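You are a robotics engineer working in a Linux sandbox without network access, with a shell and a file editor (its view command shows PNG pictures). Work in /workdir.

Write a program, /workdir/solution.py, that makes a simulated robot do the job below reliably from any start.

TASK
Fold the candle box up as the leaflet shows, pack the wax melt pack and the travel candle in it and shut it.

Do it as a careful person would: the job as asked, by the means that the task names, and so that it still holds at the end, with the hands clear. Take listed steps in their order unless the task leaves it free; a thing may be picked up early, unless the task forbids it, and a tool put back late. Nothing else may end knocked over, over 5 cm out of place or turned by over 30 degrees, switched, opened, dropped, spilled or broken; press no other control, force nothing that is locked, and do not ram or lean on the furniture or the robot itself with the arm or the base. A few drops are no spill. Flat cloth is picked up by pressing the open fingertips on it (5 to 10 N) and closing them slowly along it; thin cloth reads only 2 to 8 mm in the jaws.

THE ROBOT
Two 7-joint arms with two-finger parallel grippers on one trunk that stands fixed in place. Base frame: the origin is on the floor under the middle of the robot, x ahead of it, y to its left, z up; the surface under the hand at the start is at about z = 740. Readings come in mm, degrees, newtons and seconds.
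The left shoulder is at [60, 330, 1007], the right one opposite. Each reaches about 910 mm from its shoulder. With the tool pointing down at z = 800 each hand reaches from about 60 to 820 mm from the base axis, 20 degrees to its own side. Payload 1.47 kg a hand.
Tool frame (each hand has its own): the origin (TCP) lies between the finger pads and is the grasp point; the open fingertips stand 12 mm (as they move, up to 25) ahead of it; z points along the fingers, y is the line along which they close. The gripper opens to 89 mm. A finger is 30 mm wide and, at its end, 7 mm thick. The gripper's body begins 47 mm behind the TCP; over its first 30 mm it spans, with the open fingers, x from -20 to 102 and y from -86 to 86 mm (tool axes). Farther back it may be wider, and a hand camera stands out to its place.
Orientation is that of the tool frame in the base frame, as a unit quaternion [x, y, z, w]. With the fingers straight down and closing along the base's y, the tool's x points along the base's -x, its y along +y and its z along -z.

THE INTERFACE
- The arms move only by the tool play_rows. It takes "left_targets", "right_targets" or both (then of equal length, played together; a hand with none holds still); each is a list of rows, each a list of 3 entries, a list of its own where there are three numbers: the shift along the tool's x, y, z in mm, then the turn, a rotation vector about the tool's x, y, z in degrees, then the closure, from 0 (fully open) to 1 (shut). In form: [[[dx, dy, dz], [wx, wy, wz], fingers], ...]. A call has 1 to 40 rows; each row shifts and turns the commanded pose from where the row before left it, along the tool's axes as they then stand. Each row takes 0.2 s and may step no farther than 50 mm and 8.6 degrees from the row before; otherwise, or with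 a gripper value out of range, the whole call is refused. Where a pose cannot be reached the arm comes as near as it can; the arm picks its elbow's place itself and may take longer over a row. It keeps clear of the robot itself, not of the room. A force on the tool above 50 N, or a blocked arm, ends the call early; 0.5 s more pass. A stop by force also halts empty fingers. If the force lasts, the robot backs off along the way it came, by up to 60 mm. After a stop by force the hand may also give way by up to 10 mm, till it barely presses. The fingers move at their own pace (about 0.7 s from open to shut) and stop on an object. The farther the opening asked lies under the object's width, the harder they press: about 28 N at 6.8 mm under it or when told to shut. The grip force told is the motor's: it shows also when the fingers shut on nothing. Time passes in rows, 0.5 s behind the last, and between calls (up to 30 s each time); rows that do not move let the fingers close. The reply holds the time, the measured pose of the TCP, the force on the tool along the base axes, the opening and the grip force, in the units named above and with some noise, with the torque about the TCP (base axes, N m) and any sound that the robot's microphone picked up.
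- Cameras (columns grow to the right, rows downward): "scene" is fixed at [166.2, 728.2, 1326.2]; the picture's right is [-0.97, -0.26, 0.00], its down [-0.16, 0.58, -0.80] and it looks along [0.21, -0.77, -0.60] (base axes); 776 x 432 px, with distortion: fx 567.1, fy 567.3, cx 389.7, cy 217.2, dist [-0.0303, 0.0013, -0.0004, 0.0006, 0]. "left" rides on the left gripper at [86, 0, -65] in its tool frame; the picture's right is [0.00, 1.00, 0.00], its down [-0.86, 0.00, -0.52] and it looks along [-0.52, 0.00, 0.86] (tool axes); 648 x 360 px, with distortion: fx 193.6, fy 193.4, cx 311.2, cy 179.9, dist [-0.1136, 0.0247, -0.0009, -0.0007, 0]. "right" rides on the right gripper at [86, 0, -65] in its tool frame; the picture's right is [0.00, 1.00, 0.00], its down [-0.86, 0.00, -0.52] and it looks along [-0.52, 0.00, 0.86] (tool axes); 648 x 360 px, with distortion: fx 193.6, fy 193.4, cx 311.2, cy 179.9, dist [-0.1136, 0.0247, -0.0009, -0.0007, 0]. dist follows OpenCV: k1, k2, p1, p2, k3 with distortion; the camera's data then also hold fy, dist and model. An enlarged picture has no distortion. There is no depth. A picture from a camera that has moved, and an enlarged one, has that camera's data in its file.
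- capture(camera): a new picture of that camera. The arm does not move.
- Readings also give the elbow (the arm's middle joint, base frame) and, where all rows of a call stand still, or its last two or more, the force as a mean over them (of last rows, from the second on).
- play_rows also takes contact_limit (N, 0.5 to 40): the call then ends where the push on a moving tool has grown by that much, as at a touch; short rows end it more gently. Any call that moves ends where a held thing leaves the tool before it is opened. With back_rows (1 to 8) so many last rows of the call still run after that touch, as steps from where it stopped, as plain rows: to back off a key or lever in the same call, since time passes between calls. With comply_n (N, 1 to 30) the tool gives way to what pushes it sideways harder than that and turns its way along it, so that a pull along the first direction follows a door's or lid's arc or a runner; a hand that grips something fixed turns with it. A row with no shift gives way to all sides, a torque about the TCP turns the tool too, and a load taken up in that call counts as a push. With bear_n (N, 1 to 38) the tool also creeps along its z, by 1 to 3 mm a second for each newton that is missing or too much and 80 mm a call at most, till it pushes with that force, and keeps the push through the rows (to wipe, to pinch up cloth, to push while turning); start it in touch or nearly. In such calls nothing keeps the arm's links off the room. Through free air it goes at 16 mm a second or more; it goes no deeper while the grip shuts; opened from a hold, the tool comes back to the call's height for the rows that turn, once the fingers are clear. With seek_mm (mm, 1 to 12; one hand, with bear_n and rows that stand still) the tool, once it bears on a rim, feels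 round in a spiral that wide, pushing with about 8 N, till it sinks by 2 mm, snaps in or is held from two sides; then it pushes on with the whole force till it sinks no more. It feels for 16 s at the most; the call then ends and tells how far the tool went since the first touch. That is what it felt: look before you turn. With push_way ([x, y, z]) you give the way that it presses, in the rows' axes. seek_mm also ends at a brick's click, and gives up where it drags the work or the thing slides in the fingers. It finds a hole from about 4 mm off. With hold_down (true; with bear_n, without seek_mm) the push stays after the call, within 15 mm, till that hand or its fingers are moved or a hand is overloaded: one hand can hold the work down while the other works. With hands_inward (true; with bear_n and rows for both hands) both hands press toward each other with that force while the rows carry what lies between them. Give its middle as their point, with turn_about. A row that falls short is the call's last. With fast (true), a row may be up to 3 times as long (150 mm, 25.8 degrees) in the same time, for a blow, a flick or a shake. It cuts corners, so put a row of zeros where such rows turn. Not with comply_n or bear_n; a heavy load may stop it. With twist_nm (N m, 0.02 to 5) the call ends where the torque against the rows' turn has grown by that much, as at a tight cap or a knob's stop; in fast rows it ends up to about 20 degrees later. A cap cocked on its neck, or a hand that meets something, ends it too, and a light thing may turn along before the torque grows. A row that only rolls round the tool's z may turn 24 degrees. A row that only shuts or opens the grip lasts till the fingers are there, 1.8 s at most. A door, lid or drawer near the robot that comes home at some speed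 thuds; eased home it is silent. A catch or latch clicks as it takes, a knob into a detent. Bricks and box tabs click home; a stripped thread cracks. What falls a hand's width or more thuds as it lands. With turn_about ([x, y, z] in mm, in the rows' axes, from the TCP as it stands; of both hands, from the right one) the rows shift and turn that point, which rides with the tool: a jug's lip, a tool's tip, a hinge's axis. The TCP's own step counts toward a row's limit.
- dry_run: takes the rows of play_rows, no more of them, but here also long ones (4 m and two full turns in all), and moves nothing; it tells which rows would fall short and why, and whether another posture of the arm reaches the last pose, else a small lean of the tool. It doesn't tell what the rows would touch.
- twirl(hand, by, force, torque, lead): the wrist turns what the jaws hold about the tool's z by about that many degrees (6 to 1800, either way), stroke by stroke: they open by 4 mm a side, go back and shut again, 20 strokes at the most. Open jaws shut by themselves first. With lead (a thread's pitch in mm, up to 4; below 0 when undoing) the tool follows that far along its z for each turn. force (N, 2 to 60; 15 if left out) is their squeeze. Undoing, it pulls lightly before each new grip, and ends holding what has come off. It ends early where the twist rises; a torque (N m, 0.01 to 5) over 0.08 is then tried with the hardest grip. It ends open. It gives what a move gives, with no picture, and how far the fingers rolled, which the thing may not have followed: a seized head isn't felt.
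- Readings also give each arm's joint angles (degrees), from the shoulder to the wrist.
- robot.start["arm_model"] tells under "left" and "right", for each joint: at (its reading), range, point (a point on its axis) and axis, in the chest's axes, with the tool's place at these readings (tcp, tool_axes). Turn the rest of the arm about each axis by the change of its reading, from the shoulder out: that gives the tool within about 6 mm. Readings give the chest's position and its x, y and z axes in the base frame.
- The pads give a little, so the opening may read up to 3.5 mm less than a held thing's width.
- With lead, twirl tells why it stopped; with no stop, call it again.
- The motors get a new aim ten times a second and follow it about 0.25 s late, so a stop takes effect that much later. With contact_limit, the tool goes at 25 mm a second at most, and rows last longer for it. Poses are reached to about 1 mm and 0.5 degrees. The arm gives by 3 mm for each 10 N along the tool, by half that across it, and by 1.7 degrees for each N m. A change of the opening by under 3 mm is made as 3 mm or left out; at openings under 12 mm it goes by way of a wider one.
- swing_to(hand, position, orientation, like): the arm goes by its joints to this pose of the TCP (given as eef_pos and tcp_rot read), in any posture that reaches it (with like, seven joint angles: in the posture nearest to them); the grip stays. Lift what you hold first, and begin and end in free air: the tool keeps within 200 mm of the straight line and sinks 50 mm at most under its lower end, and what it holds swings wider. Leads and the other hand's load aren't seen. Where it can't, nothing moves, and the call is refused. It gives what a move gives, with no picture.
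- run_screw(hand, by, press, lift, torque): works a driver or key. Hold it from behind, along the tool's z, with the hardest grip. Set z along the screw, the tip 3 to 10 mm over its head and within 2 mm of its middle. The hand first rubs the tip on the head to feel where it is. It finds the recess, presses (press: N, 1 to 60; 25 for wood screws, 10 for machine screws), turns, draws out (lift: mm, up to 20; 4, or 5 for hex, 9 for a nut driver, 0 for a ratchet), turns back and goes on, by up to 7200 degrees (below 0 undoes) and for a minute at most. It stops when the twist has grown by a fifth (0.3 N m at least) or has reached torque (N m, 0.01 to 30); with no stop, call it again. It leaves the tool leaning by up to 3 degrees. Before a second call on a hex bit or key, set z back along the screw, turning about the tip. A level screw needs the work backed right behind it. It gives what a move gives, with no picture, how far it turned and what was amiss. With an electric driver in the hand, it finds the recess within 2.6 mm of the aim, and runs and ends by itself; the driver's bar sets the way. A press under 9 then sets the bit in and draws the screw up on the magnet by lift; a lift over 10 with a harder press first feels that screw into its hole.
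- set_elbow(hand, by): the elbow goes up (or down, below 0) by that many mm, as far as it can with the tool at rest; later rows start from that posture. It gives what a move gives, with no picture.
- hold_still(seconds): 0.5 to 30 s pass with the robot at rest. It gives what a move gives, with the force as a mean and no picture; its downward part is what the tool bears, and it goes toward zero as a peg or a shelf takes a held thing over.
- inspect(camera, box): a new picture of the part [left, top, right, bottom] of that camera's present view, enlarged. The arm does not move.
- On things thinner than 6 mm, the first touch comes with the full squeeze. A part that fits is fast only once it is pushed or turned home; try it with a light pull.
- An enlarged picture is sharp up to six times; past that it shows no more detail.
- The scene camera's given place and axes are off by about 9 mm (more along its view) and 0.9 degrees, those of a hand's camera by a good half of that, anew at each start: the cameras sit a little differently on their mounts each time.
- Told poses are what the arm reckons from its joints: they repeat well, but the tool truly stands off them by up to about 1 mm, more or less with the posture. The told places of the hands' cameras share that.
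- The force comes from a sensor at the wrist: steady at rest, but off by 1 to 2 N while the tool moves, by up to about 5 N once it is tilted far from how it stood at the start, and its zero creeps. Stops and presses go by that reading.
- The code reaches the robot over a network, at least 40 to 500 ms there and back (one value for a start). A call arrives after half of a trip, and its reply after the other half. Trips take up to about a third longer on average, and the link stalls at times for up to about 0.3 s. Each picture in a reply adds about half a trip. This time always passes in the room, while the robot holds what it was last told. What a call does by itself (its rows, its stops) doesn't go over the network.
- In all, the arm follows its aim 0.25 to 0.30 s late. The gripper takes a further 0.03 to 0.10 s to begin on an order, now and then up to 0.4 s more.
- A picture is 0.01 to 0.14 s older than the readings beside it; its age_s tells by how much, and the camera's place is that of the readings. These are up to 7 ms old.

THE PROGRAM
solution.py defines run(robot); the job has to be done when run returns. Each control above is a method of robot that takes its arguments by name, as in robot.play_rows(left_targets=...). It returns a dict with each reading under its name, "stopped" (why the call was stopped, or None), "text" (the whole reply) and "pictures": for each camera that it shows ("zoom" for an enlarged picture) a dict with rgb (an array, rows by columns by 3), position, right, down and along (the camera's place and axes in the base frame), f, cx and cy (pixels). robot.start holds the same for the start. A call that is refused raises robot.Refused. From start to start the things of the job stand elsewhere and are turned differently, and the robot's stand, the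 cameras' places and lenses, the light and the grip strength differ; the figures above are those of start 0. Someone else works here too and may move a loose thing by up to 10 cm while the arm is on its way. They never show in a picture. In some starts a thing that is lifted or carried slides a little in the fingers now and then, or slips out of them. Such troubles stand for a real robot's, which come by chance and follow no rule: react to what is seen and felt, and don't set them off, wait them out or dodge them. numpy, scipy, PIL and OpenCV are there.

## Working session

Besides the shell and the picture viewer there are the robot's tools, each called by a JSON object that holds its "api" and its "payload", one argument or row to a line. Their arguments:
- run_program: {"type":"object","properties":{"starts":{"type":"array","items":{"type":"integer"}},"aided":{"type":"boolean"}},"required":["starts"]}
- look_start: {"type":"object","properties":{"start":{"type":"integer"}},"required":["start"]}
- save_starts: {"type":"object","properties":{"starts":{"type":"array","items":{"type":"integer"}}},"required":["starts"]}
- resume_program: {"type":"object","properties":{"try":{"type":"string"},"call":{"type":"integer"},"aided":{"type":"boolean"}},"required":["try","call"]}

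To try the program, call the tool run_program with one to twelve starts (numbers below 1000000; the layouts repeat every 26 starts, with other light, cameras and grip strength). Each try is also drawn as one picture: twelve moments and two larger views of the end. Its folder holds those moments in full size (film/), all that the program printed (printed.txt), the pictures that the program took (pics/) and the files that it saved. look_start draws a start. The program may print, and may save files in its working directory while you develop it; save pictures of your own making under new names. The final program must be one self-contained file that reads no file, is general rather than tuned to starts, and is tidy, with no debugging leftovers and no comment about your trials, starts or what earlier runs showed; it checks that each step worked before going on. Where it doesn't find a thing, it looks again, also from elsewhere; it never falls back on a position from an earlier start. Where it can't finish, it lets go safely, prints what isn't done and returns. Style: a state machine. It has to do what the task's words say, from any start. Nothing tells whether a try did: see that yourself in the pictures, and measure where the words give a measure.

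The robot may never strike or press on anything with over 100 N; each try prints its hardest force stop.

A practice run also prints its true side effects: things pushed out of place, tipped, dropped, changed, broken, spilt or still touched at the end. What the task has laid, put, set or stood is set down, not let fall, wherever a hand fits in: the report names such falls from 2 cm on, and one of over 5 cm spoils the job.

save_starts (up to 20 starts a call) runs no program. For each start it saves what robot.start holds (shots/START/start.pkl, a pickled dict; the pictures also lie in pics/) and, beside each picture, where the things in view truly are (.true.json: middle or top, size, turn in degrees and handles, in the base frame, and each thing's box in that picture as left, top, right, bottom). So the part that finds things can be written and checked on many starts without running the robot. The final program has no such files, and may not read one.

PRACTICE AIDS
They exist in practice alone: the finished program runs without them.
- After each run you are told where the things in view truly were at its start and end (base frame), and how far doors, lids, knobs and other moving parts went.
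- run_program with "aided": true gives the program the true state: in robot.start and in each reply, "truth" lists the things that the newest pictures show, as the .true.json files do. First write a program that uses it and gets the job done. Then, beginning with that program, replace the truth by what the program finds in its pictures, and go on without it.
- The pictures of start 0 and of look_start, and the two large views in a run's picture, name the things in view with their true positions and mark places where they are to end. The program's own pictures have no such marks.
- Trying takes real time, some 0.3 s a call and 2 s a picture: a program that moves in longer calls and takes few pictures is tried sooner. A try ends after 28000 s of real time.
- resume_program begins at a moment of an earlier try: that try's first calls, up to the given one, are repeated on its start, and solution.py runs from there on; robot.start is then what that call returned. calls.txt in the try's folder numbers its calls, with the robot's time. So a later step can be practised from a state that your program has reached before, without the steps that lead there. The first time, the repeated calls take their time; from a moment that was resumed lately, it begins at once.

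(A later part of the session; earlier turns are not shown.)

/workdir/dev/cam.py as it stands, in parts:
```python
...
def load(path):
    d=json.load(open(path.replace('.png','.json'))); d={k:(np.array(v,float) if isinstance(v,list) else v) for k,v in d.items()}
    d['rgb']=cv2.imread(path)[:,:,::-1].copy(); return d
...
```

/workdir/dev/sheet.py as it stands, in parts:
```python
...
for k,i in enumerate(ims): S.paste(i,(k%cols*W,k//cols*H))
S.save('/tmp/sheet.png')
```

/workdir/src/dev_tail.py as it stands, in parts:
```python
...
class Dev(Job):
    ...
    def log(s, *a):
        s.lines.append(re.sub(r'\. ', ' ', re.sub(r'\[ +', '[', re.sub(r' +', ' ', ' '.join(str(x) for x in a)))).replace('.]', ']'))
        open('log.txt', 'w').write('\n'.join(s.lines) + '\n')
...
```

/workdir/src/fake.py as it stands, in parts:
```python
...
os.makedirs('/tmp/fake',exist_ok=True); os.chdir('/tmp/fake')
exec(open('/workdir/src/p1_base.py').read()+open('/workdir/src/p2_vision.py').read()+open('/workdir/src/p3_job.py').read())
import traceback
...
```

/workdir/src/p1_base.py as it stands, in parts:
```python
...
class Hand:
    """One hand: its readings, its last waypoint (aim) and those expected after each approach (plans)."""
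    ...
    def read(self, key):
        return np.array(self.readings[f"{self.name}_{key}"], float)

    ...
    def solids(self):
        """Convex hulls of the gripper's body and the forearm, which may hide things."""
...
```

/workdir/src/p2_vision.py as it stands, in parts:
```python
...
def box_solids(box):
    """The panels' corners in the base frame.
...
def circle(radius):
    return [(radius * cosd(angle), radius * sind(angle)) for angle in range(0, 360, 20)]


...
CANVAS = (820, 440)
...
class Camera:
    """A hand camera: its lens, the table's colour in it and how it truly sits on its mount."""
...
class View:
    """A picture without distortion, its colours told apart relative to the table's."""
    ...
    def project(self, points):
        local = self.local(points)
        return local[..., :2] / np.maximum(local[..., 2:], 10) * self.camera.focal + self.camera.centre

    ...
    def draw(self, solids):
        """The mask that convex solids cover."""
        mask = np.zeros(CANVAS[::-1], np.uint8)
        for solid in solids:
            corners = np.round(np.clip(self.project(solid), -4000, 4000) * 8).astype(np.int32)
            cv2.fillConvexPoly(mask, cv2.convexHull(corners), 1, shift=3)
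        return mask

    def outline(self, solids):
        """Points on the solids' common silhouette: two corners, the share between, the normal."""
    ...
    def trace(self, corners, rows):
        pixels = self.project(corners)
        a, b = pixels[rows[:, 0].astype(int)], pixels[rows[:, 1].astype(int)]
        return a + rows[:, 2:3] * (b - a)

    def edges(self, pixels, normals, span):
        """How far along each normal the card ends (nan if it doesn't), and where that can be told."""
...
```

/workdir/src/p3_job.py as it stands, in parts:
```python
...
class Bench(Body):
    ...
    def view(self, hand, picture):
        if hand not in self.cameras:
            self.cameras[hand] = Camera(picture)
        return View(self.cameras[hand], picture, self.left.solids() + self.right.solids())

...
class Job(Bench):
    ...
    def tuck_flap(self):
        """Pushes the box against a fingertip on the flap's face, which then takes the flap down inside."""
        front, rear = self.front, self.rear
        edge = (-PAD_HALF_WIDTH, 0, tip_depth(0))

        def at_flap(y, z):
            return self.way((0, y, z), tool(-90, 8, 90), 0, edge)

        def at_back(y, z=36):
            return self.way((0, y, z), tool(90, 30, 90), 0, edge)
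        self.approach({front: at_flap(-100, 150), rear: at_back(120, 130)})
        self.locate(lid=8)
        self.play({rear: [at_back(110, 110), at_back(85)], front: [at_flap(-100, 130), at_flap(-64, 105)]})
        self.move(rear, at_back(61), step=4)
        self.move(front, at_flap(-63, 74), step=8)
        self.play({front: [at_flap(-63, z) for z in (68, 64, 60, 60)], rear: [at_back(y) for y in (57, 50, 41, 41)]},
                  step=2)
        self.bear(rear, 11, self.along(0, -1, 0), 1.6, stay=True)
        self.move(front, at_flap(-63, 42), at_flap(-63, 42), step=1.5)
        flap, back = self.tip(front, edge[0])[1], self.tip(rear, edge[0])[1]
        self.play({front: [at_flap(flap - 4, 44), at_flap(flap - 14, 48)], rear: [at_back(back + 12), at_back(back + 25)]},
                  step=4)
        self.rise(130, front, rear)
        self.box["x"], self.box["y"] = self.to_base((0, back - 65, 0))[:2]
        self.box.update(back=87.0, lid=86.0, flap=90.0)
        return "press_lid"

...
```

```bash
cd /workdir; sed -n 1,125p runs/053_start8/log.txt | cut -c1-170
```

```text
wall clock 06:51:37
== survey #0 t0 real0
#1 t5 L850 FK 
#4 t10 L850 FK 
calib True [0.7 0.2 0.2] 
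[-5.4 1.6 4.9 0.1 -0.6 -0.2] [1.3 0.3 -1.1 0.2 -0.4 0.1]
== crease_near_side #6 t10 real20
#7 t14 L893 FK 
 shadow3 [0.5 -0.5 0.3] near -1/0
#10 t18 L896 F 
#11 t21 L896 Fbear F[-8.3 6.6 -27 ]@[87 6 2] 
 shadow4 [0 -0.5 0.1] 
#14 t24 L918 K F[-7.2 5.6 -24.4]@[89 5 2] 
#15 t26 L919 K F[-6.9 5.5 -24 ]@[89 5 2] K[-0.7 -0.2 -2.3]@[-80 6 4] 
#16 t28 L920 K F[-7.3 5.5 -24.5]@[89 5 2] K[7.1 0.4 0.3]@[-73 6 4] w71.0 
#17 t31 L921 K F[-7.4 5.5 -24.1]@[89 5 2] K[6.1 0.9 -2.1]@[-39 6 107] w71.0 RS=34 LS=6 BW=10 FW=4 RW=3 box[12 0 39 0 34] 
#18 t33 L922 wait F[-7.3 5.2 -24.3]@[89 5 2] K[5.9 0.5 -2.2]@[-39 6 107] box[12 0 39 0 34] 
#19 t36 L923 K F[-6.7 5.4 -23.9]@[88 5 2] RS=9 BW=1 FW=2 LS=1 box[0 0 11 0 9] 
 shadow5 [-0.3 -1.2 0.3] rise 9/9
#22 t39 L904 F RS=12 BW=-0 box[2 -1 1 1 0] 
== fold_near_side #22 t39 real87
#23 t41 L983 Fswing box[2 -1 1 1 0] 
#24 t43 L983 FK box[2 -1 1 1 0] 
 shadow6 [0.2 -0.6 -0.2] near 11/12
#27 t47 L985 K 
#28 t50 L985 Kbear K[-7.4 -7.9 -29.3]@[-33 5 4] 
 shadow7 [0.2 -0.5 0.1] 
#31 t53 L987 F K[-6.8 -7.2 -29 ]@[-32 5 4] 
#32 t60 L988 F F[-2.6 0.7 -3.5]@[42 -5 30] K[-4.1 -4.8 -28.4]@[-33 5 4] RS=126 box[-2 -2 0 1 0] 
#33 t70 L989 wait F[-1.4 0.4 -2.7]@[41 -5 30] K[-4.6 -4.5 -30 ]@[-34 4 4] box[-3 -2 0 1 0] 
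#34 t73 L990 F K[-4.6 -4.4 -30 ]@[-34 4 4] RS=74 box[-3 -2 0 1 0] 
#35 t75 L991 F K[-4.3 -4.2 -30.1]@[-34 4 4] box[-3 -2 0 1 0] 
#36 t77 L992 FK 
 shadow8 [0.6 -0.3 -0 ] near 76/74
== crease_far_side #38 t77 real184
#39 t80 L939 FK 
 shadow9 [0.7 0 0.2] 
#42 t84 L941 F 
#43 t86 L942 F w2.8 RS=76 
#44 t90 L944 F w2.8 
#45 t91 L945 K w2.8 
 shadow10 [0 -0.6 -0.3] 
#48 t95 L947 K w2.8 
#49 t98 L947 Kbear F[2.5 -0.4 -0.1]@[73 -10 18] w2.8 K[-7.8 -4.1 -22.2]@[-86 24 4] 
#50 t102 L952 F F[-2.9 1.1 0.5]@[27 -10 108] w2.8 K[-6.4 -4.1 -22.1]@[-87 24 5] RS=78 LS=38 BW=3 LW=11 LID=13 box[-18 -1 48 0 41] 
#51 t104 L953 wait F[-3 1.6 0.7]@[27 -10 108] w2.8 K[-6 -4 -21.7]@[-87 24 5] box[-18 -1 48 0 41] 
#52 t107 L955 F F[3.4 -1 0.9]@[64 -10 52] w2.8 K[-6.1 -3.9 -21.2]@[-87 24 4] RS=76 LS=14 LW=2 LID=2 box[-4 0 17 0 14] 
#53 t109 L956 K w2.8 box[-3 0 17 0 14] 
#54 t112 L957 F BW=-0 LID=0 
== fold_far_side #54 t112 real283
#55 t114 L983 FK 
 shadow11 [0.4 -0.6 0.3] far 13/14
#58 t117 L985 F 
#59 t120 L985 Fbear F[-8.3 6.8 -30.9]@[30 -3 3] 
 shadow12 [0.9 -0.3 0.4] 
#62 t123 L987 K F[-7.9 6.4 -30.7]@[32 -4 3] 
#63 t130 L988 K F[-7.2 5.9 -30 ]@[32 -4 3] K[2.4 -1.7 -3.6]@[-43 5 31] LS=128 
#64 t140 L989 wait F[-6.6 5.3 -29.9]@[31 -4 3] K[2.1 -1.7 -2.7]@[-42 5 30] LS=130 
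#65 t143 L990 K F[-6.5 5.3 -29.9]@[31 -4 3] LS=77 
#66 t144 L991 K F[-6.1 5.1 -29.6]@[31 -4 3] 
#67 t146 L992 FK 
 shadow13 [-0.2 -0.5 0.1] far 79/77
== fold_front_ears #69 t146 real374
#70 t149 L1015 FK 
 shadow14 [-0.2 -0.5 0.2] 
#73 t153 L1017 K 
#74 t156 L1017 Kbear K[-5.2 -2.5 -17.6]@[0 127 6] 
 shadow15 [0.8 -0.3 -0 ] 
#77 t159 L1022 F K[-5.3 -2.5 -17.6]@[1 128 6] 
#78 t161 L1023 F w2.8 K[-4.4 -2.1 -16.9]@[1 128 6] RS=90 
#79 t166 L1024 F F[-0.1 2.4 -0.5]@[50 -35 21] w2.8 K[-6.2 -1.8 -19.7]@[0 127 6] RFE=142 
#80 t172 L1025 wait F[-0.2 2.8 -0.7]@[50 -35 21] w2.8 K[-6.2 -1.4 -19.3]@[0 127 6] 
#81 t176 L1028 F K[-4.9 -3.2 -19.3]@[0 128 6] RFE=83 RS=74 
#82 t180 L1022 F K[-4.7 -3.4 -19.3]@[0 128 6] 
#83 t182 L1023 F F[2.8 0.3 0.4]@[-70 -93 20] w3.1 K[-4.5 -1.4 -18.5]@[-1 127 6] LS=90 
#84 t187 L1024 F F[0.7 4.5 -0.8]@[-50 -37 20] w3.1 K[-4.2 -1.5 -18 ]@[-1 127 6] LFE=142 
#85 t193 L1025 wait F[1 4.4 -1.2]@[-50 -37 20] w3.1 K[-4.3 -1.2 -18.1]@[-1 127 6] 
#86 t197 L1028 F K[-4.1 -1.2 -17.8]@[-1 127 6] LFE=83 LS=77 
#87 t198 L1030 K 
== fold_back_ears #87 t198 real534
#88 t202 L1015 FK 
 shadow16 [0.4 0.3 0.3] 
#91 t205 L1017 F 
#92 t208 L1017 Fbear F[-6.4 4.1 -18.8]@[0 -127 4] FW=0 
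 shadow17 [0.1 -1.4 0.4] 
#95 t212 L1022 K F[-6.5 4.1 -19.1]@[1 -127 4] 
#96 t214 L1023 K F[-5.1 3 -17.8]@[0 -126 5] K[-0.4 0 -2.5]@[69 92 20] w3.1 RS=90 
#97 t218 L1024 K F[-5.2 3 -17.5]@[0 -126 5] K[0.4 -3.7 -3.7]@[49 36 20] w3.1 RBE=142 
#98 t224 L1025 wait F[-5.2 2.8 -17.5]@[0 -126 5] K[0.1 -3.7 -3.6]@[49 36 20] w3.1 
#99 t228 L1028 K F[-4.8 2.5 -16.9]@[0 -126 5] RBE=83 RS=74 
#100 t233 L1022 K F[-4.9 2.7 -17.6]@[0 -126 5] 
#101 t234 L1023 K F[-4.2 1.8 -17.1]@[-1 -126 5] K[2.1 -0.3 -0.2]@[-69 92 20] w2.8 LS=90 
#102 t239 L1024 K F[-3.9 2.7 -18.7]@[-1 -126 5] K[-0.6 -7.2 -4 ]@[-49 38 20] w3.1 LBE=142 
#103 t245 L1025 wait F[-3.8 2.6 -18.8]@[-1 -126 5] K[1.2 -7.1 -2.2]@[-49 38 20] w3.1 
#104 t250 L1028 K F[-3.8 2.7 -18.9]@[-1 -126 5] LBE=83 LS=77 
#105 t252 L1030 F 
== fold_front_wall #105 t252 real731
#106 t255 L1057 FK 
 shadow18 [-0.3 1.2 0.1] 
#109 t260 L1059 K 
#110 t261 L1060 K K[-0.7 -0.2 -3 ]@[68 10 10] w2.8 RS=90 
 shadow19 [-0.6 1.8 0.2] 
#113 t264 L1067 K w2.8 RS=69 box[6 0 33 0 21] 
#114 t266 L1069 F w2.8 box[6 0 33 0 21] 
#115 t268 L1070 F w2.8 box[6 0 33 0 21] 
#116 t271 L1071 FK F[0.3 2.7 0.2]@[20 -145 5] K[-4.8 -7.7 -18.3]@[68 10 9] w3.1 RS=90 IW=7 WT=8 FW=12 box[0 2 1 -1 0] 
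#117 t275 L1073 F K[-2.8 -4.4 -15.3]@[67 10 9] w3.1 LFE=88 FW=85 RFE=89 box[-1 2 0 -1 0] 
#118 t281 L1074 F F[-1.2 2.8 -5.9]@[-33 -36 49] K[-1.5 -3.5 -13.7]@[67 10 9] w3.1 IW=42 WT=39 LFE=99 FW=92 RFE=106 box[-2 1 0 -1 0] 
#119 t286 L1076 F F[-0.7 -0.7 -14.5]@[-34 -24 28] K[-0.8 -3.1 -12.5]@[67 9 9] w3.1 IW=95 LFE=93 WT=26 LS=80 RFE=100 box[-2 1 0 -1 0] 
#120 t289 L1079 F F[0.2 -10.3 -9.1]@[-33 -38 19] K[0.1 1.7 -10.9]@[67 6 8] w3.1 LFE=89 IW=108 WT=38 FW=88 LS=83 RFE=89 box[-1 -5 0 1 0] 
#121 t291 L1081 F F[0.2 -7.1 -7.8]@[-32 -42 12] K[0.3 2.1 -10.6]@[67 6 8] w3.1 IW=113 WT=48 LS=85 box[-1 -5 0 1 0] 
#122 t294 L1082 Fbear F[-0.8 -10.7 -1.7]@[-30 -53 8] K[1.2 6.6 -7.7]@[67 3 8] w3.5 IW=122 WT=57 FW=91 LS=87 box[-1 -9 1 2 0] 
#123 t297 L1083 Fbear F[-6 -10.8 -30.2]@[-31 -54 2] K[2.2 7.4 -6.2]@[67 3 8] w3.5 IW=117 WT=62 box[-1 -10 0 2 0] 
#124 t301 L1084 K F[-6.4 -9.5 -31 ]@[-32 -54 2] box[-1 -10 1 2 0] 
 shadow20 unsure
#127 t306 L1090 Kswing F[-6.6 -8.7 -30.5]@[-33 -43 2] 
#128 t308 L1090 K F[-6.4 -8.3 -30.5]@[-33 -43 2] 
#129 t309 L1091 K F[-6.7 -7.7 -31.1]@[-33 -43 2] 
#130 t312 L1094 Kbear F[-6.2 -7.6 -30.5]@[-33 -44 2] K[-4.8 -5.1 -19.6]@[52 -61 45] IW=113 WT=66 box[0 -2 1 0 0] 
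#131 t315 L1094 Kbear F[-5.9 -7.2 -30.4]@[-34 -43 2] K[-9.5 -8.8 -33.4]@[52 -61 43] IW=96 FW=89 WT=83 LS=88 box[0 -2 1 0 0] heard: click, click
#132 t317 L1096 K F[-6.6 -6.7 -31.5]@[-34 -44 2] box[0 -2 0 0 0] 
#133 t320 L1097 F F[-0.4 -0.6 -2.8]@[-34 -44 3] box[0 -2 0 0 0] 
#134 t322 L1098 FK box[0 -5 1 0 0] 
== crease_lid #134 t322 real1060
#135 t325 L1139 K box[0 -5 1 0 0] 
```

```bash
cd /workdir; sed -n 126,215p runs/053_start8/log.txt | cut -c1-190
```

```text
#136 t328 L1140 Fswing box[16 -23 1 0 0] 
#137 t330 L1140 F box[16 -23 1 0 0] 
 shadow21 [-0.7 0.8 0 ] 
#140 t333 L1142 F 
#141 t335 L1143 F w9.4 
#142 t338 L1145 F w9.4 box[1 -19 46 0 45] 
#143 t343 L1146 Kswing w9.4 box[1 -19 46 0 45] 
#144 t344 L1146 K w9.4 box[1 -19 46 0 45] 
#145 t346 L1147 K w9.4 box[1 -19 46 0 45] 
#146 t347 L1148 K w9.4 w2.8 LW=0 box[1 -19 46 0 45] 
#147 t352 L1150 FK F[-1 2.4 -2.1]@[20 -64 16] w9.4 K[0.3 -3.5 -0.1]@[-87 45 132] w3.1 IW=99 LID=2 RBE=90 BW=91 box[0 -2 7 1 6] 
#148 t356 L1151 wait F[-0.8 2.6 -2.2]@[20 -64 16] w9.4 K[0.6 -3.4 0.2]@[-88 44 132] w3.1 box[0 -2 7 1 6] 
#149 t358 L1152 FK w9.4 w2.8 WT=82 LID=-0 RBE=85 LBE=85 box[0 -3 23 0 20] 
#150 t362 L1153 K w9.4 w3.1 LW=106 box[0 -4 23 0 20] 
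#151 t365 L1153 wait w9.4 w3.1 box[0 -4 23 0 20] 
#152 t369 L1153 K w9.4 LW=59 BW=48 box[0 -4 23 0 20] 
#153 t374 L1154 K w9.4 box[0 -4 22 0 20] 
#154 t375 L1155 K w9.4 box[0 -4 22 0 20] 
#155 t377 L1156 K w9.4 w2.8 RW=-0 BW=50 box[0 -4 22 0 20] 
#156 t381 L1158 K w9.4 w3.1 RW=106 LID=2 box[0 -4 23 0 20] 
#157 t384 L1158 wait w9.4 w3.1 box[0 -4 22 0 20] 
#158 t388 L1158 K w9.4 RW=59 BW=48 box[0 -4 22 0 20] 
#159 t392 L1159 K w9.4 box[0 -4 22 0 20] 
#160 t394 L1160 K w9.4 box[0 -4 22 0 20] 
#161 t395 L1161 K w9.4 w2.8 box[0 -4 23 0 20] 
#162 t397 L1164 FK w9.4 w2.8 FL=19 
#163 t401 L1165 F K[-0.3 -1.1 -1.5]@[0 169 130] w2.8 WT=80 
#164 t405 L1166 K w8.4 FL=85 BW=39 LBE=83 RBE=83 box[0 1 26 0 23] 
#165 t408 L1167 wait w2.8 FL=99 box[0 7 25 0 22] 
#166 t412 L1169 K FL=55 BW=46 box[2 -2 1 0 0] 
#167 t413 L1171 K box[2 -2 1 0 0] 
 shadow22 [-0.8 0.5 0.4] back 44/46 lid 3/0
== pack_wax #169 t413 real1315
#170 t416 L1214 F 
#171 t418 L1215 K 
 shadow23 unsure
#174 t422 L1218 K 
 seek wax melt pack [1 0.5 0.8]
#176 t425 L1222 K 
#177 t427 L1223 K w49.7 
#178 t428 L1224 K w49.7 
#179 t432 L1226 K w49.7 
#180 t434 L1229 K w49.7 
#181 t436 L1230 K w49.7 stopped in row 5 (right hand): the force on the tool changed by as much as was asked; the commanded pose now lies on the row's line, as far along as the tool got
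#182 t437 L1231 K 
#183 t439 L1232 K 
#184 t441 L1233 K 
== pack_candle #184 t441 real1364
#185 t443 L1214 K 
#186 t445 L1215 F 
 shadow25 unsure
#189 t449 L1218 F 
#191 t451 L1219 FK 
#194 t453 L1219 FK 
 seek travel candle None
#197 t457 L1222 F 
#198 t460 L1223 F w53.5 
#199 t461 L1224 F w53.5 
#200 t465 L1226 F w53.5 
#201 t466 L1229 F w53.5 
#202 t468 L1230 F w53.5 stopped in row 5 (left hand): the force on the tool changed by as much as was asked; the commanded pose now lies on the row's line, as far along as the tool got
#203 t470 L1231 F 
#204 t472 L1232 F 
#205 t474 L1233 F 
== tuck_wings #205 t474 real1426
#206 t480 L1254 K 
#207 t483 L1255 Fswing 
#208 t485 L1255 FK 
 shadow29 [-0.2 0.8 -0.6] back 45/45 lid 1/0
#211 t489 L1257 F 
#212 t492 L1257 Fbear F[-3.1 0.5 -10.6]@[45 -56 44] 
 shadow30 unsure
#215 t495 L1260 K F[-1.7 0.1 -9.4]@[44 -57 44] 
#216 t497 L1261 K F[-1.6 0.2 -9.2]@[44 -57 44] 
#217 t502 L1262 K F[-1.4 0.4 -9.3]@[44 -57 44] K[0.5 -1.7 0.2]@[-41 12 89] LID=40 LBE=90 BW=91 
#218 t504 L1264 F 
#219 t506 L1265 F K[0.6 -1.5 -0.3]@[-41 12 89] 
#220 t508 L1266 F 
#221 t511 L1267 FK F[-6.8 0.5 -1.4]@[75 3 81] K[7.1 -1.6 0.4]@[-22 13 90] w81.5 RW=108 LW=105 RBE=90 box[1 -2 1 0 0] 
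#222 t513 L1270 FK F[-3.7 0.4 -1.4]@[76 -1 73] K[3.3 -0.6 0.6]@[-23 8 84] LID=44 RW=103 LW=103 box[1 -2 0 0 0] stopped in row 4 (right hand): the held thing left the tool; the commanded pose
#223 t516 L1270 FK F[-4.2 0.6 -0.4]@[73 -11 49] K[4.7 -1.4 -1.5]@[-22 -5 64] w81.5 LID=62 RW=111 LW=105 box[0 -3 0 1 0] 
#224 t518 L1272 FK K[-0.9 -0.7 -1.3]@[-37 -6 62] LW=86 LID=64 RW=86 box[-3 -5 0 1 0] stopped in row 6 (right hand): the held thing left the tool; the commanded pose is now the measured one
#225 t519 L1272 FK box[-3 -5 0 1 0] 
#226 t521 L1273 F box[-3 -5 0 1 0] 
#227 t523 L1274 K K[-0.4 0 -2.6]@[-42 -8 53] LID=72 box[-4 -5 0 1 0] 
#228 t525 L1275 K LW=61 LID=50 LBE=88 BW=73 RW=64 RBE=88 box[-4 -6 0 1 0] 
== tuck_flap #228 t525 real1572
#229 t528 L1289 FK LID=38 LBE=85 BW=51 RBE=85 box[20 -12 0 -6 0] 
 shadow31 unsure
#232 t532 L1291 FK box[0 -5 0 0 0] 
```

```bash
cd /workdir; cat dev/shut.py | sed -n '/def wings_in/,$p' | cut -c1-220; ls runs | tail -12; cut -c1-200 runs/051*/log.txt
```

```text
def wings_in(s):
    F,K=s.F,s.K; s.locate(); a,b=s.now('BW'),s.now('LID')
    RF=rx(35)@tool(180,0,0)
    s.swing(F,s.at(A(45,-58,130),RF,0),[s.at(A(45,-58,40),RF,0),Fp(s,52,105),Fp(s,26,60)]); s.hold(F,(45,-57),RF,10,z=46)
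    w=Kv(s,a,b,19,50,25); s.swing(K,(w[0]+s.B@A(0,110,90),w[1],w[2]),[w,Kv(s,90,0,19,44),Kv(s,90,60,0,35)]); s.mv(K,(w[0]+s.B@A(0,70,20),w[1],w[2]),w)
    s.mv(K,Kv(s,a,b,19,50),step=8); s.st('behind')
    if abs(s.now('BW')-a)>15: return
    s.mv(K,*[Kv(s,x,b,19,l) for x,l in zip(np.linspace(a,92,14),np.linspace(50,44,14))]); s.st('A up')
    s.mv(K,*[Kv(s,92,x,19,44) for x in np.linspace(b,38,7)]); s.st('B 38')
    s.mv(K,*[Kv(s,92,38,19,44,-1)]*2); s.mv(F,s.at(A(60,-80,65),RF,0),s.at(A(125,-80,80),RF,0)); s.rise(F,90); s.st('F off')
    s.mv(F,Fp(s,52,105)); s.mv(F,Fp(s,52,83),step=10); s.st('F beside')
    if 'reach' in s.last['text']: return
    for o in (12,6,0,-4):
        s.play({K:[Kv(s,92,38,o,44,-1)]*2,F:[Fp(s,52,62.5+o)]*2},step=4); s.st('in %d'%o)
    for phi in (46,41,36,31,26):
        s.play({K:[Kv(s,91,89-phi,-4,min(44,phi+2),-1)]*2,F:[Fp(s,phi,58.5)]*2},step=4); s.st('phi %d'%phi)
    s.play({K:[Kv(s,91,63,12,28,-1)]*2,F:[Fp(s,26,80)]*2},step=4); s.st('wings free'); s.mv(F,Fp(s,26,110),Fp(s,26,110,-70,130))
    s.snap('a',(0,0,60),100); return True
def flap_in(s,x=25):
    F,K=s.F,s.K
    s.mv(K,Kv(s,91,63,50,28,-1),step=8); s.st('K aside')
    s.locate(); a=s.now('BW'); phi=180-a-s.now('LID'); R=tool(180,8,-90)
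    def V(phi,w,s2=80,up=0): return s.at(lidpt(90,90-phi,s2,x,-1.3)+up*UP,R,w,Y_)
    s.mv(F,V(phi,75,85,50)); s.mv(F,V(phi,75,85,-2),step=8); s.st('F on lid')
    p,Rk=s.cmd[K]; s.mv(K,(p+s.B@A(-10,40,50),Rk,1)); s.st('K off')
    RK=tool(90,35,90); T=lambda y,z: s.W(A(x,y,z),RK,1,(-15,0,TIP))
    s.mv(K,T(110,110),T(85,24)); s.mv(K,T(65,24),step=5); s.st('K behind')
    s.mv(F,*[V(phi,w,82,-2) for w in (65,55,45,45,45)]); s.st('jaws')
    way=(s.cmd[F][1].T@s.B@Y_).tolist()
    s.mv(F,*[(*s.cmd[F],s.grip[F])]*10,bear_n=9,push_way=way); s.st('bear %s'%s.where(F,45,Y_))
    for z in (70,63,57,52):
        p,Rf=s.cmd[F]; q=(p+UP*(z-s.where(F,45,Y_)[2]),Rf,s.grip[F])
        s.mv(F,q,q,q,step=3,bear_n=9,push_way=way); s.st('z %d %s'%(z,s.where(F,45,Y_)))
    p,Rf=s.cmd[F]; s.mv(F,(p+s.B@A(0,-14,2),Rf,s.grip[F]),step=5); s.st('back'); s.rise(F,90); s.st('F up')
    R=tool(180); s.mv(F,s.at(A(0,-42,85),R,0)); s.mv(F,s.at(A(0,-42,60),R,0),s.at(A(0,-42,45),R,0),step=5); s.st('pressing')
    s.mv(F,*[(*s.cmd[F],1)]*10,bear_n=12); s.st('pressed %s'%s.where(F,0))
    s.mv(F,*[(*s.cmd[F],1)]*10,bear_n=22); s.st('pressed %s'%s.where(F,0))
    s.rise(F,150); s.st('F clear'); s.mv(K,T(95,40),T(150,150)); s.call('hold_still',seconds=5); s.st('clear'); s.snap('a',(0,0,40),80)
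def flap_in(s,N=14):
    F,K=s.F,s.K
    p,Rk=s.cmd[K]; s.mv(K,(p+s.B@A(-10,40,50),Rk,s.grip[K])); s.st('K off'); s.locate()
    R=tool(-90,8,90); P=lambda y,z: s.W(A(0,y,z),R,1,(-15,0,TIP))
    RK=tool(90,35,90); T=lambda y,z: s.W(A(0,y,z),RK,1,(-15,0,TIP))
    s.play({K:[T(110,110),T(85,32)],F:[P(-90,130),P(-85,56)]}); s.mv(K,T(64,32),step=5); s.st('K behind')
    s.mv(F,P(-70,54),P(-62,52),P(-56,54),P(-50,58),P(-45,62),step=3); s.st('folded')
    way=(s.cmd[F][1].T@s.B@Y_).tolist(); tip=lambda: s.tip(F,(-15,0,TIP))
    s.mv(F,*[(*s.cmd[F],1)]*8,bear_n=N,push_way=way); s.st('bear %s'%tip())
    for z in (56,50,43):
        p,Rf=s.cmd[F]; q=(p+UP*(z-tip()[2]),Rf,1)
        s.mv(F,q,q,q,step=2,bear_n=N,push_way=way); s.st('z %d %s'%(z,tip()))
    y=tip()[1]; yk=s.tip(K,(-15,0,TIP))[1]
    s.play({F:[P(y-12,46)]*2,K:[T(yk+10,32)]*2},step=4); s.st('back'); s.rise(F,70); s.st('F up')
    R=tool(-90); s.mv(F,s.at(A(0,y+3,85),R,0)); s.mv(F,s.at(A(0,y+3,62),R,0),s.at(A(0,y+3,41),R,0),step=4); s.st('pressing')
    s.mv(F,*[(*s.cmd[F],1)]*6,bear_n=12); s.st('pressed %s'%s.where(F,0))
    s.rise(F,150); s.st('F clear'); s.mv(K,T(95,40),T(150,150)); s.mv(F,s.at(A(0,-200,200),R,0)); s.snap('a',(0,0,40),80)
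    for i in range(2): s.call('hold_still',seconds=15); s.st('clear'); log(s.ang())
def flap_in(s,N=11):
    F,K=s.F,s.K
    p,Rk=s.cmd[K]; s.mv(K,(p+s.B@A(-10,40,50),Rk,s.grip[K])); s.st('K off'); s.locate()
    R=tool(-90,8,90); P=lambda y,z: s.W(A(0,y,z),R,1,(-15,0,TIP))
    RK=tool(90,30,90); T=lambda y,z: s.W(A(0,y,z),RK,1,(-15,0,TIP))
    s.play({K:[T(110,110),T(85,36)],F:[P(-100,130),P(-64,105)]}); s.mv(K,T(61,36),step=4); s.st('K behind')
    tip=lambda h=F: s.tip(h,(-15,0,TIP))
    s.mv(F,P(-63,74),step=8); s.st('above')
    for z,y in ((68,57),(64,50),(60,41)):
        s.play({F:[P(-63,z)]*2,K:[T(y,36)]*2},step=2.5); s.st('fold %s %s'%(tip(),tip(K)))
    way=(s.cmd[K][1].T@s.B@-Y_).tolist()
    s.mv(K,*[(*s.cmd[K],1)]*8,bear_n=N,push_way=way,hold_down=True); s.st('bear %s %s'%(tip(),tip(K)))
    for z in (54,48,42):
        s.mv(F,*[P(-63,z)]*2,step=2); s.st('z %d %s'%(z,tip()))
    y=tip()[1]; yk=tip(K)[1]; s.snap('a',(0,-50,40),60)
    s.play({F:[P(y-10,46)]*2,K:[T(yk+2,36)]*2},step=4); s.st('back'); s.rise(F,70); s.st('F up')
    if s.now('FL')<80: return
    R=tool(-90); s.mv(F,s.at(A(0,y+3,85),R,0)); s.mv(F,s.at(A(0,y+3,62),R,0),s.at(A(0,y+3,41),R,0),step=4); s.st('pressing')
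    s.mv(F,*[(*s.cmd[F],1)]*6,bear_n=12); s.st('pressed %s'%s.where(F,0))
    s.rise(F,150); s.st('F clear'); s.mv(K,T(95,40),T(150,150)); s.mv(F,s.at(A(0,-200,200),R,0)); s.snap('a',(0,0,40),80)
    for i in range(2): s.call('hold_still',seconds=15); s.st('clear'); log(s.ang())
048_start8
049_start8
050_start8
051_start8
052_start16
052_start19
052_start2
052_start7
053_start16
053_start20
053_start7
053_start8
#0 begin K[-0.5  0.9  0.4] LID=62 LW=86 LS=89 FL=55 WT=86 BW=91 IW=93 FW=89 RW=86 RS=89 box[-4 -7  0  1  0] 
#1 phi 20 K[0.5 0.6 2.7] LID=71 box[-5 -7  0  1  0] 
#2 K off   box[-5 -7  0  1  0] 
locate [437.   32.2] 183.7 5
#5 K behind K[-0.2  1.2 -0.3]  box[ 0 -5  0  0  0] 
#6 above F[-0.3 -0.4  1. ] FL=61 LID=69 box[ 0 -5  0  0  0] 
#7 fold [  0.2 -63.7  67.4] [-0.5 58.1 35.7] F[-0.3 -2.2  1.8] K[-0.1  4.  -0.1] FL=77 box[ 0 -7  0  0  0] 
#8 fold [  0.2 -64.1  63.5] [-1.  52.9 35.7] F[-0.4 -4.   2.1] K[-0.3  6.2  0.5] FL=97 LID=71 box[ -1 -12   0   0   0] 
#9 fold [ -0.2 -67.7  59.5] [-1.9 49.2 35.6] F[ -0.3 -10.    3.8] K[ 0.3 13.9  2.4] FL=100 LID=72 box[ -2 -16   0   0   0] 
#10 bear [ -0.2 -67.8  59.3] [-1.9 49.4 35.5] F[ -0.3 -10.    3.8] K[-1.1 10.4  1. ]  box[ -2 -16   0   0   0] 
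#11 z 54 [ -0.2 -68.5  53.8] F[ -0.7 -10.8   3.5] K[-0.2 12.   1.7] FL=97 BW=89 LID=77 box[ -2 -16   0   0   0] 
#12 z 48 [ -0.1 -69.   47.6] F[ -0.8 -10.9   2.9] K[-0.8 11.   1.2] FL=94 LID=81 box[ -2 -16   0   0   0] 
#13 z 42 [ -0.1 -68.9  41.9] F[ -0.4 -10.5   3.9] K[-0.  12.   1.7] FL=91 BW=86 LID=86 box[ -2 -16   0   0   0] 
#16 back  RBE=89 box[  1 -20   0   0   0] 
#17 F up   box[  1 -20   0   0   0] 
#19 pressing F[  1.4 -16.1   6.2] K[ 0.1 14.1  2.4] FL=87 LID=92 box[-1 -9  0  0  0] 
#20 pressed [ -1.6 -76.5  42.1] F[  3.1 -17.9  11.3] K[-0.3 14.3  2.4]  box[-1 -9  0  0  0] 
resync left [-1.2 -8.9 -5.7] None
#22 F clear  LID=90 box[  1 -28   0  -1   0] 
#26 clear  LBE=89 RFE=90 box[  1 -28   0  -1   0] 
{'lid': 90.1, 'left lid wing': 86.7, 'left side': 88.8, 'lid flap': 88.2, 'wall top': 86.2, 'back wall': 86.5, 'inner wall': 92.7, 'front wall': 89.2, 'right lid wing': 86.7, 'right side': 88.8, 'righ
#27 clear   box[  1 -28   0  -1   0] 
{'lid': 90.1, 'left lid wing': 86.7, 'left side': 88.8, 'lid flap': 88.2, 'wall top': 86.2, 'back wall': 86.5, 'inner wall': 92.7, 'front wall': 89.2, 'right lid wing': 86.7, 'right side': 88.8, 'righ
```

```bash
cd /workdir; cut -c1-200 runs/049*/log.txt | tail -42; tail -8 runs/053_start7/calls.txt | cut -c1-300; python - <<'E'
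import pickle,numpy as np
for n in (9,10,11):
    d=pickle.load(open(f'runs/053_start7/look_{n:03d}.pkl','rb')); s=d['shots'][0]; print(s['left_joint angles'],s['right_joint angles'])
st=pickle.load(open('shots/7/start.pkl','rb')); print(st['arm_model']['left']['range'])
E
```

```text
#27 packed    
travel candle [32.1  4.6 17. ]
locate [432.8  25. ] 183.2 4
swing left cost 3.5 [-37.6 -26.7  58.3 149.2  72.7  57.8 -25.6] [-34.6 -24.7  55.7 149.4  71.4  55.8 -25. ] [-0.3  0.3 -0.1] None
#33 hold F[ 3.8 -0.2 10.7]   
swing right cost 1.4 [ 13.4  24.3 -29.5 109.3  48.1  92.3  44.4] [ 10.2  23.8 -25.8 109.1  47.   91.5  45.3] [ 0.  -0.2 -0.1] None
#37 behind F[ 3.2 -0.5 10. ]   
#38 A up F[ 3.2 -0.4 10. ] K[-0.1  1.  -0.6] LID=6 LBE=89 BW=88  
#39 B 38 F[ 2.8 -0.1  9.8] K[0.4 1.3 0.5] LID=40 BW=91  
resync left [-0.2 -0.3 -2.4] None
#43 F off K[-0.3  1.   0.1]   
#45 F beside K[-0.1  1.   0.2] RBE=90  
#46 in 12 K[-1.9  0.7 -0.2] LW=65 RW=66 box[ 1 -3  0  0  0] 
#47 in 6 F[ 2.4 -0.4  0. ] K[-3.1  1.   0.8] RW=83 LW=75 box[ 2 -3  0  0  0] 
#48 in 0 F[ 5.1 -1.1  1.4] K[-4.9  1.  -0.4] RW=98 LW=88 box[ 2 -3  0  0  0] 
#49 in -4 F[ 6.4 -1.   2.2] K[-6.6  1.2 -0.9] RW=105 LW=105 box[ 0 -3  0 -1  0] 
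#50 phi 46 F[4.6 0.4 1.7] K[-6.1  1.1 -1.1] LID=42 box[ 0 -3  0  0  0] 
#51 phi 41 F[ 3.9 -0.1  1.3] K[-4.7  1.2 -0.1] LID=46 box[ 0 -4  0  0  0] 
#52 phi 36 F[ 4.3 -0.4  0.9] K[-5.4  0.7  0.5] LID=51 box[ 0 -4  0  0  0] 
#53 phi 31 F[ 4.1 -0.7  0.7] K[-4.7  1.1  0.7] LID=56 box[ 0 -5  0  0  0] 
#54 phi 26 F[ 3.6 -0.2 -0.1] K[-4.   0.5  1.2] LID=61 box[ 1 -5  0  0  0] 
#55 wings free K[0.8 0.9 2.1] LID=63 LW=86 RW=86 box[-4 -7  0  1  0] stopped in row 7 (right hand): the held thing left the tool; the commanded pose is now the measured one
#59 K aside K[0.3 1.  0.4]  box[-11  -7   0   2   0] 
locate [443.1  33.1] 184.6 4
#62 F on lid F[-0.4  0.7  1.1]   
#63 K off F[-0.4  0.5  1.3]   
#65 K behind    
#66 jaws F[ 2.8 -1.5 10.1] K[-0.9  2.9 -0.4] FL=76 BW=81 LID=68 box[-1 -3  0 -1  0] 
#67 bear [23.  -2.6 83.7] F[ 5.  -7.7 17.1] K[-1.4  4.4 -0.5] FL=79 RBE=88 box[-1 -3  2 -1  1] 
#68 z 70 [24.9  2.5 63.6] F[ 0.4 -5.9  4.3] K[-0.7  4.  -0.6] FL=119 BW=84 LID=76  
#69 z 63 [24.5  3.7 63.3] F[ 1.4 -7.   4.6] K[-1.   5.5 -0.6]   
#70 z 57 [23.8  4.1 58.5] F[ 0.4 -7.7  6.8] K[-1.4  6.6 -0.6] LID=78 box[-2  1  1  0  0] 
#71 z 52 [23.5  4.5 53.1] F[ 1.7 -9.   9.7] K[-1.5  7.  -0.6] FL=115 LID=81 box[-2  2  1 -1  0] 
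#72 back F[-1.2 -2.1  3.3] K[-1.3  2.5 -0.5] FL=109 BW=88  
resync left [-1.5 -3.6 -2.7] stopped in row 3 (left hand): the held thing left the tool; the comman
#75 F up K[-0.6  1.1 -0.6] BW=85 FL=76 LID=78 box[-1 -2  0 -1  0] 
#77 pressing F[ 1.5 -0.9  6. ] FL=15 BW=88 LID=90 box[-12  -2   0  -2   0] 
#78 pressed [ -0.3 -41.4  41.3] F[ 3.  -1.8  9.7] FL=-31 LID=93 box[-12  -2   0  -2   0] 
#79 pressed [ -0.6 -41.5  34.2] F[ 7.4 -3.7 21.6] FL=-69 LID=97 box[-12  -2   0  -2   0] 
resync left [-0.6  0.2 -7.9] None
#81 F clear  FL=-64 box[-12  -2   0  -2   0] 
#83 clear  FL=-16 LID=90 box[-12  -2   0  -2   0] 
61 104.4 s capture
62 106.1 s play_rows
63 106.9 s play_rows
64 108.1 s play_rows
65 109.4 s play_rows
66 111.2 s play_rows
67 112.7 s play_rows
68 114.1 s play_rows
[19.6, -54.6, 51.8, 169.4, 32.9, 51.0, 141.1] [41.4, 41.1, 6.1, 69.2, 4.0, 82.9, 120.8]
[3.8, -13.8, 47.2, 169.3, -13.3, 10.4, 154.1] [34.2, 47.7, 6.0, 65.1, 13.9, 91.2, 126.4]
[20.0, -23.5, 26.4, 160.6, -0.8, 30.1, 136.1] [35.1, 55.6, 5.7, 50.3, 14.0, 97.7, 128.4]
[[-175.0, 175.0], [-116.0, 118.0], [-175.0, 175.0], [-3.0, 181.0], [-175.0, 175.0], [-95.0, 178.0], [-175.0, 175.0]]
```

```bash
mkdir -p /workdir/dev && cd /workdir && cat > dev/lv.py <<'E'
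"load look pickles: from lv import *; L=load(run,n)"
import pickle,glob,os,sys,time
exec(open('/workdir/src/p1_base.py').read()+open('/workdir/src/p2_vision.py').read()+open('/workdir/src/p3_job.py').read())
np.set_printoptions(precision=1,suppress=True,linewidth=200)
_m={}
def model(run):
    if run not in _m: _m[run]=pickle.load(open(sorted(glob.glob(f'/workdir/runs/{run}/state_*.pkl'))[0],'rb'))['model']
    return _m[run]
def load(run,n):
    d=pickle.load(open(f'/workdir/runs/{run}/look_{n:03d}.pkl','rb')); d['views']=[]
    for s in d['shots']:
        r=dict(s); r.update(model(run)); hands=[Hand(h,r) for h in('left','right')]
        c=Camera(s['picture']); c.error,c.white=d['cams'][s['camera']]; c.error=c.error.copy()
        d['views'].append(View(c,s['picture'],hands[0].solids()+hands[1].solids()))
    return d
def show(view,solids=None,extra=None,crop=True,scale=1.6):
    im=np.clip(view.rgb*190,0,255).astype(np.uint8)[...,::-1].copy(); im[~view.seen]=(im[~view.seen]*.5).astype(np.uint8)+np.uint8([40,0,0])
    im=cv2.resize(im,None,fx=scale,fy=scale,interpolation=cv2.INTER_CUBIC)
    if solids is not None:
        rows=view.outline(solids)
        if len(rows):
            px=view.trace(np.vstack(solids),rows); off,tell=view.edges(px,rows[:,3:],3)
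            for p,o,t in zip(px,off,tell): cv2.circle(im,tuple(((p+.5)*scale-.5).round().astype(int)),1,(0,200,0) if t and abs(o)<1.5 else (0,0,255) if t else (255,128,0),-1)
    for s in extra or []: cv2.polylines(im,[cv2.convexHull(((view.project(s)+.5)*scale).astype(np.int32))],True,(255,0,255),1)
    if crop and solids is not None:
        c=np.clip(view.project(np.vstack(solids)),0,CANVAS); c=(c.min(0)+c.max(0))/2*scale; w,h=640,440
        x=int(np.clip(c[0]-w/2,0,im.shape[1]-w)); y=int(np.clip(c[1]-h/2,0,im.shape[0]-h)); im=im[y:y+h,x:x+w]
    return im
def sheet(ims,cols=2,name='/tmp/sheet.png'):
    ims=list(ims)+[np.zeros_like(ims[0])]*(-len(ims)%cols)
    cv2.imwrite(name,np.vstack([np.hstack(ims[i:i+cols]) for i in range(0,len(ims),cols)]))
E
cat > /tmp/a.py <<'E'
sys_path=__import__('sys').path; sys_path.insert(0,'/workdir/dev')
from lv import *
ims=[]
for n in (20,23,25,30):
    d=load('053_start8',n); print(n,d['state'],{k:(round(d['box'][k]),round(d['true'][k])) for k in d['box'] if abs(d['box'][k]-d['true'][k])>2})
    for v in d['views']: ims.append(show(v,box_solids(d['true'])))
sheet(ims)
E
python /tmp/a.py
```

```text
20 fold_front_wall {'top': (60, 63), 'yaw': (180, -178)}
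23 pack_wax {'top': (88, 80), 'inner': (92, 99)}
25 pack_candle {'top': (88, 80), 'inner': (92, 99)}
30 tuck_wings {'top': (88, 80), 'inner': (92, 99)}
```

View /tmp/sheet.png

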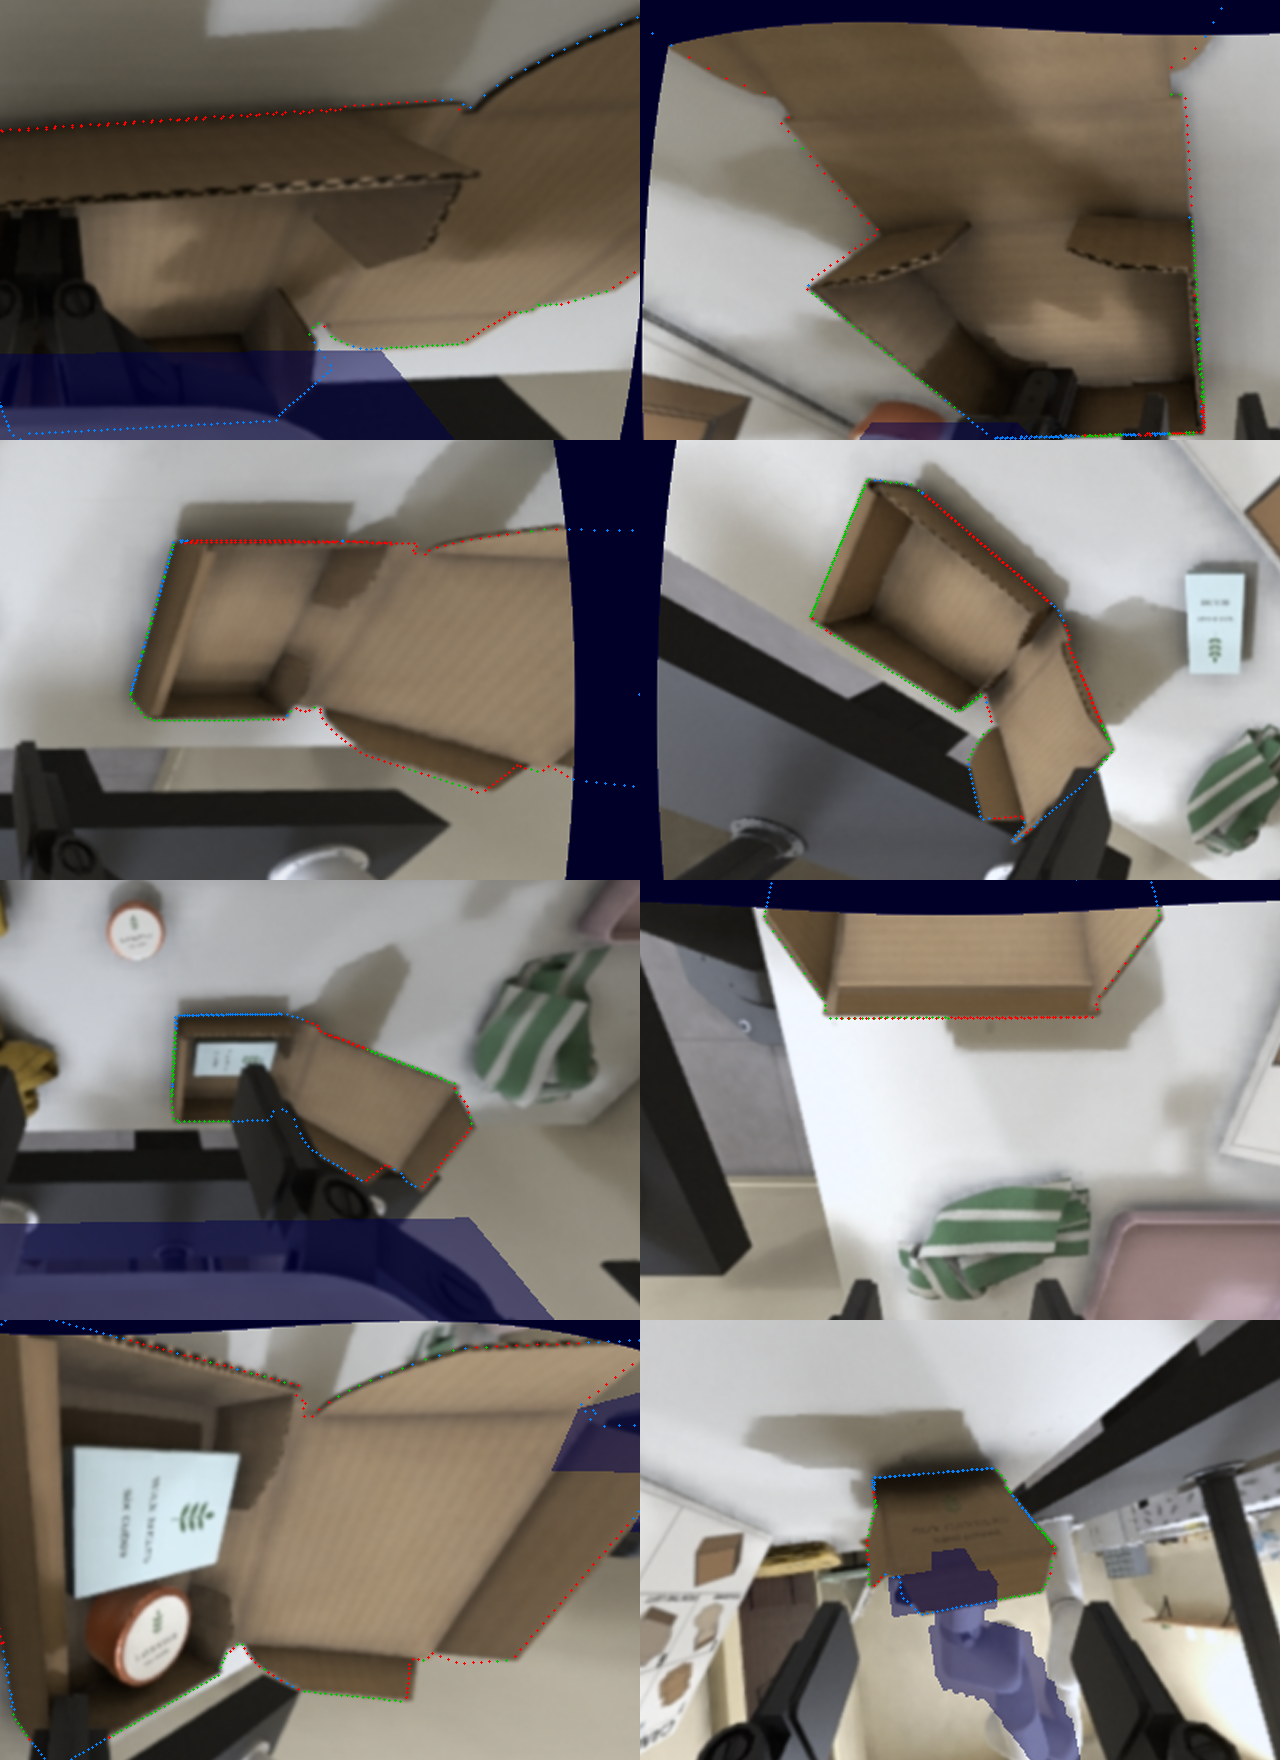

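```bash
cd /workdir; cat > /tmp/a.py <<'E'
import sys; sys.path.insert(0,'/workdir/dev')
from lv import *
ims=[]
for run in ('053_start8','053_start16','053_start20','053_start7'):
    I=[];O=[]
    for f in sorted(glob.glob(f'/workdir/runs/{run}/look_*.pkl'))[2:]:
        d=load(run,int(f[-7:-4]))
        if d['state'] in('tuck_flap','press_lid'): continue
        S=box_solids(d['true'])
        for v in d['views']:
            m=v.draw(S); L=np.log(v.rgb); F=np.stack([L[...,0]-L[...,1],L[...,1]-L[...,2],L[...,1]],-1)
            k=lambda n:np.ones((n,n),np.uint8)
            i=(cv2.erode(m,k(5))>0)&(cv2.erode(m,k(9))==0)&v.seen; o=(cv2.dilate(m,k(9))>0)&(cv2.dilate(m,k(5))==0)&v.seen
            I.append(F[i]);O.append(F[o])
    I=np.vstack(I);O=np.vstack(O); row=[]
    for (a,ra),(b,rb) in (((0,(-.1,.5)),(1,(-.1,.7))),((0,(-.1,.5)),(2,(-3,.3))),((1,(-.1,.7)),(2,(-3,.3)))):
        H=[np.log1p(np.histogram2d(A[:,b],A[:,a],(100,120),(rb,ra))[0]) for A in (O,I)]
        im=np.stack([H[0]/6,H[0]/9+H[1]/12,H[1]/6],-1); im=cv2.resize(np.clip(im*255,0,255).astype(np.uint8)[::-1],None,fx=3.5,fy=3,interpolation=cv2.INTER_NEAREST)
        for t in np.arange(-.1,.7,.1):
            x=int((t-ra[0])/(ra[1]-ra[0])*420); cv2.line(im,(x,290),(x,300),(255,255,255)); cv2.putText(im,'%.1f'%t,(x,285),0,.35,(255,255,255))
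        for t in np.arange(rb[0],rb[1],.5 if b==2 else .1):
            y=int(300-(t-rb[0])/(rb[1]-rb[0])*300); cv2.putText(im,'- %.1f'%t,(0,y+3),0,.35,(255,255,255))
        ims.append(im)
sheet(ims,3)
E
python /tmp/a.py
```

```text
(no output)
```

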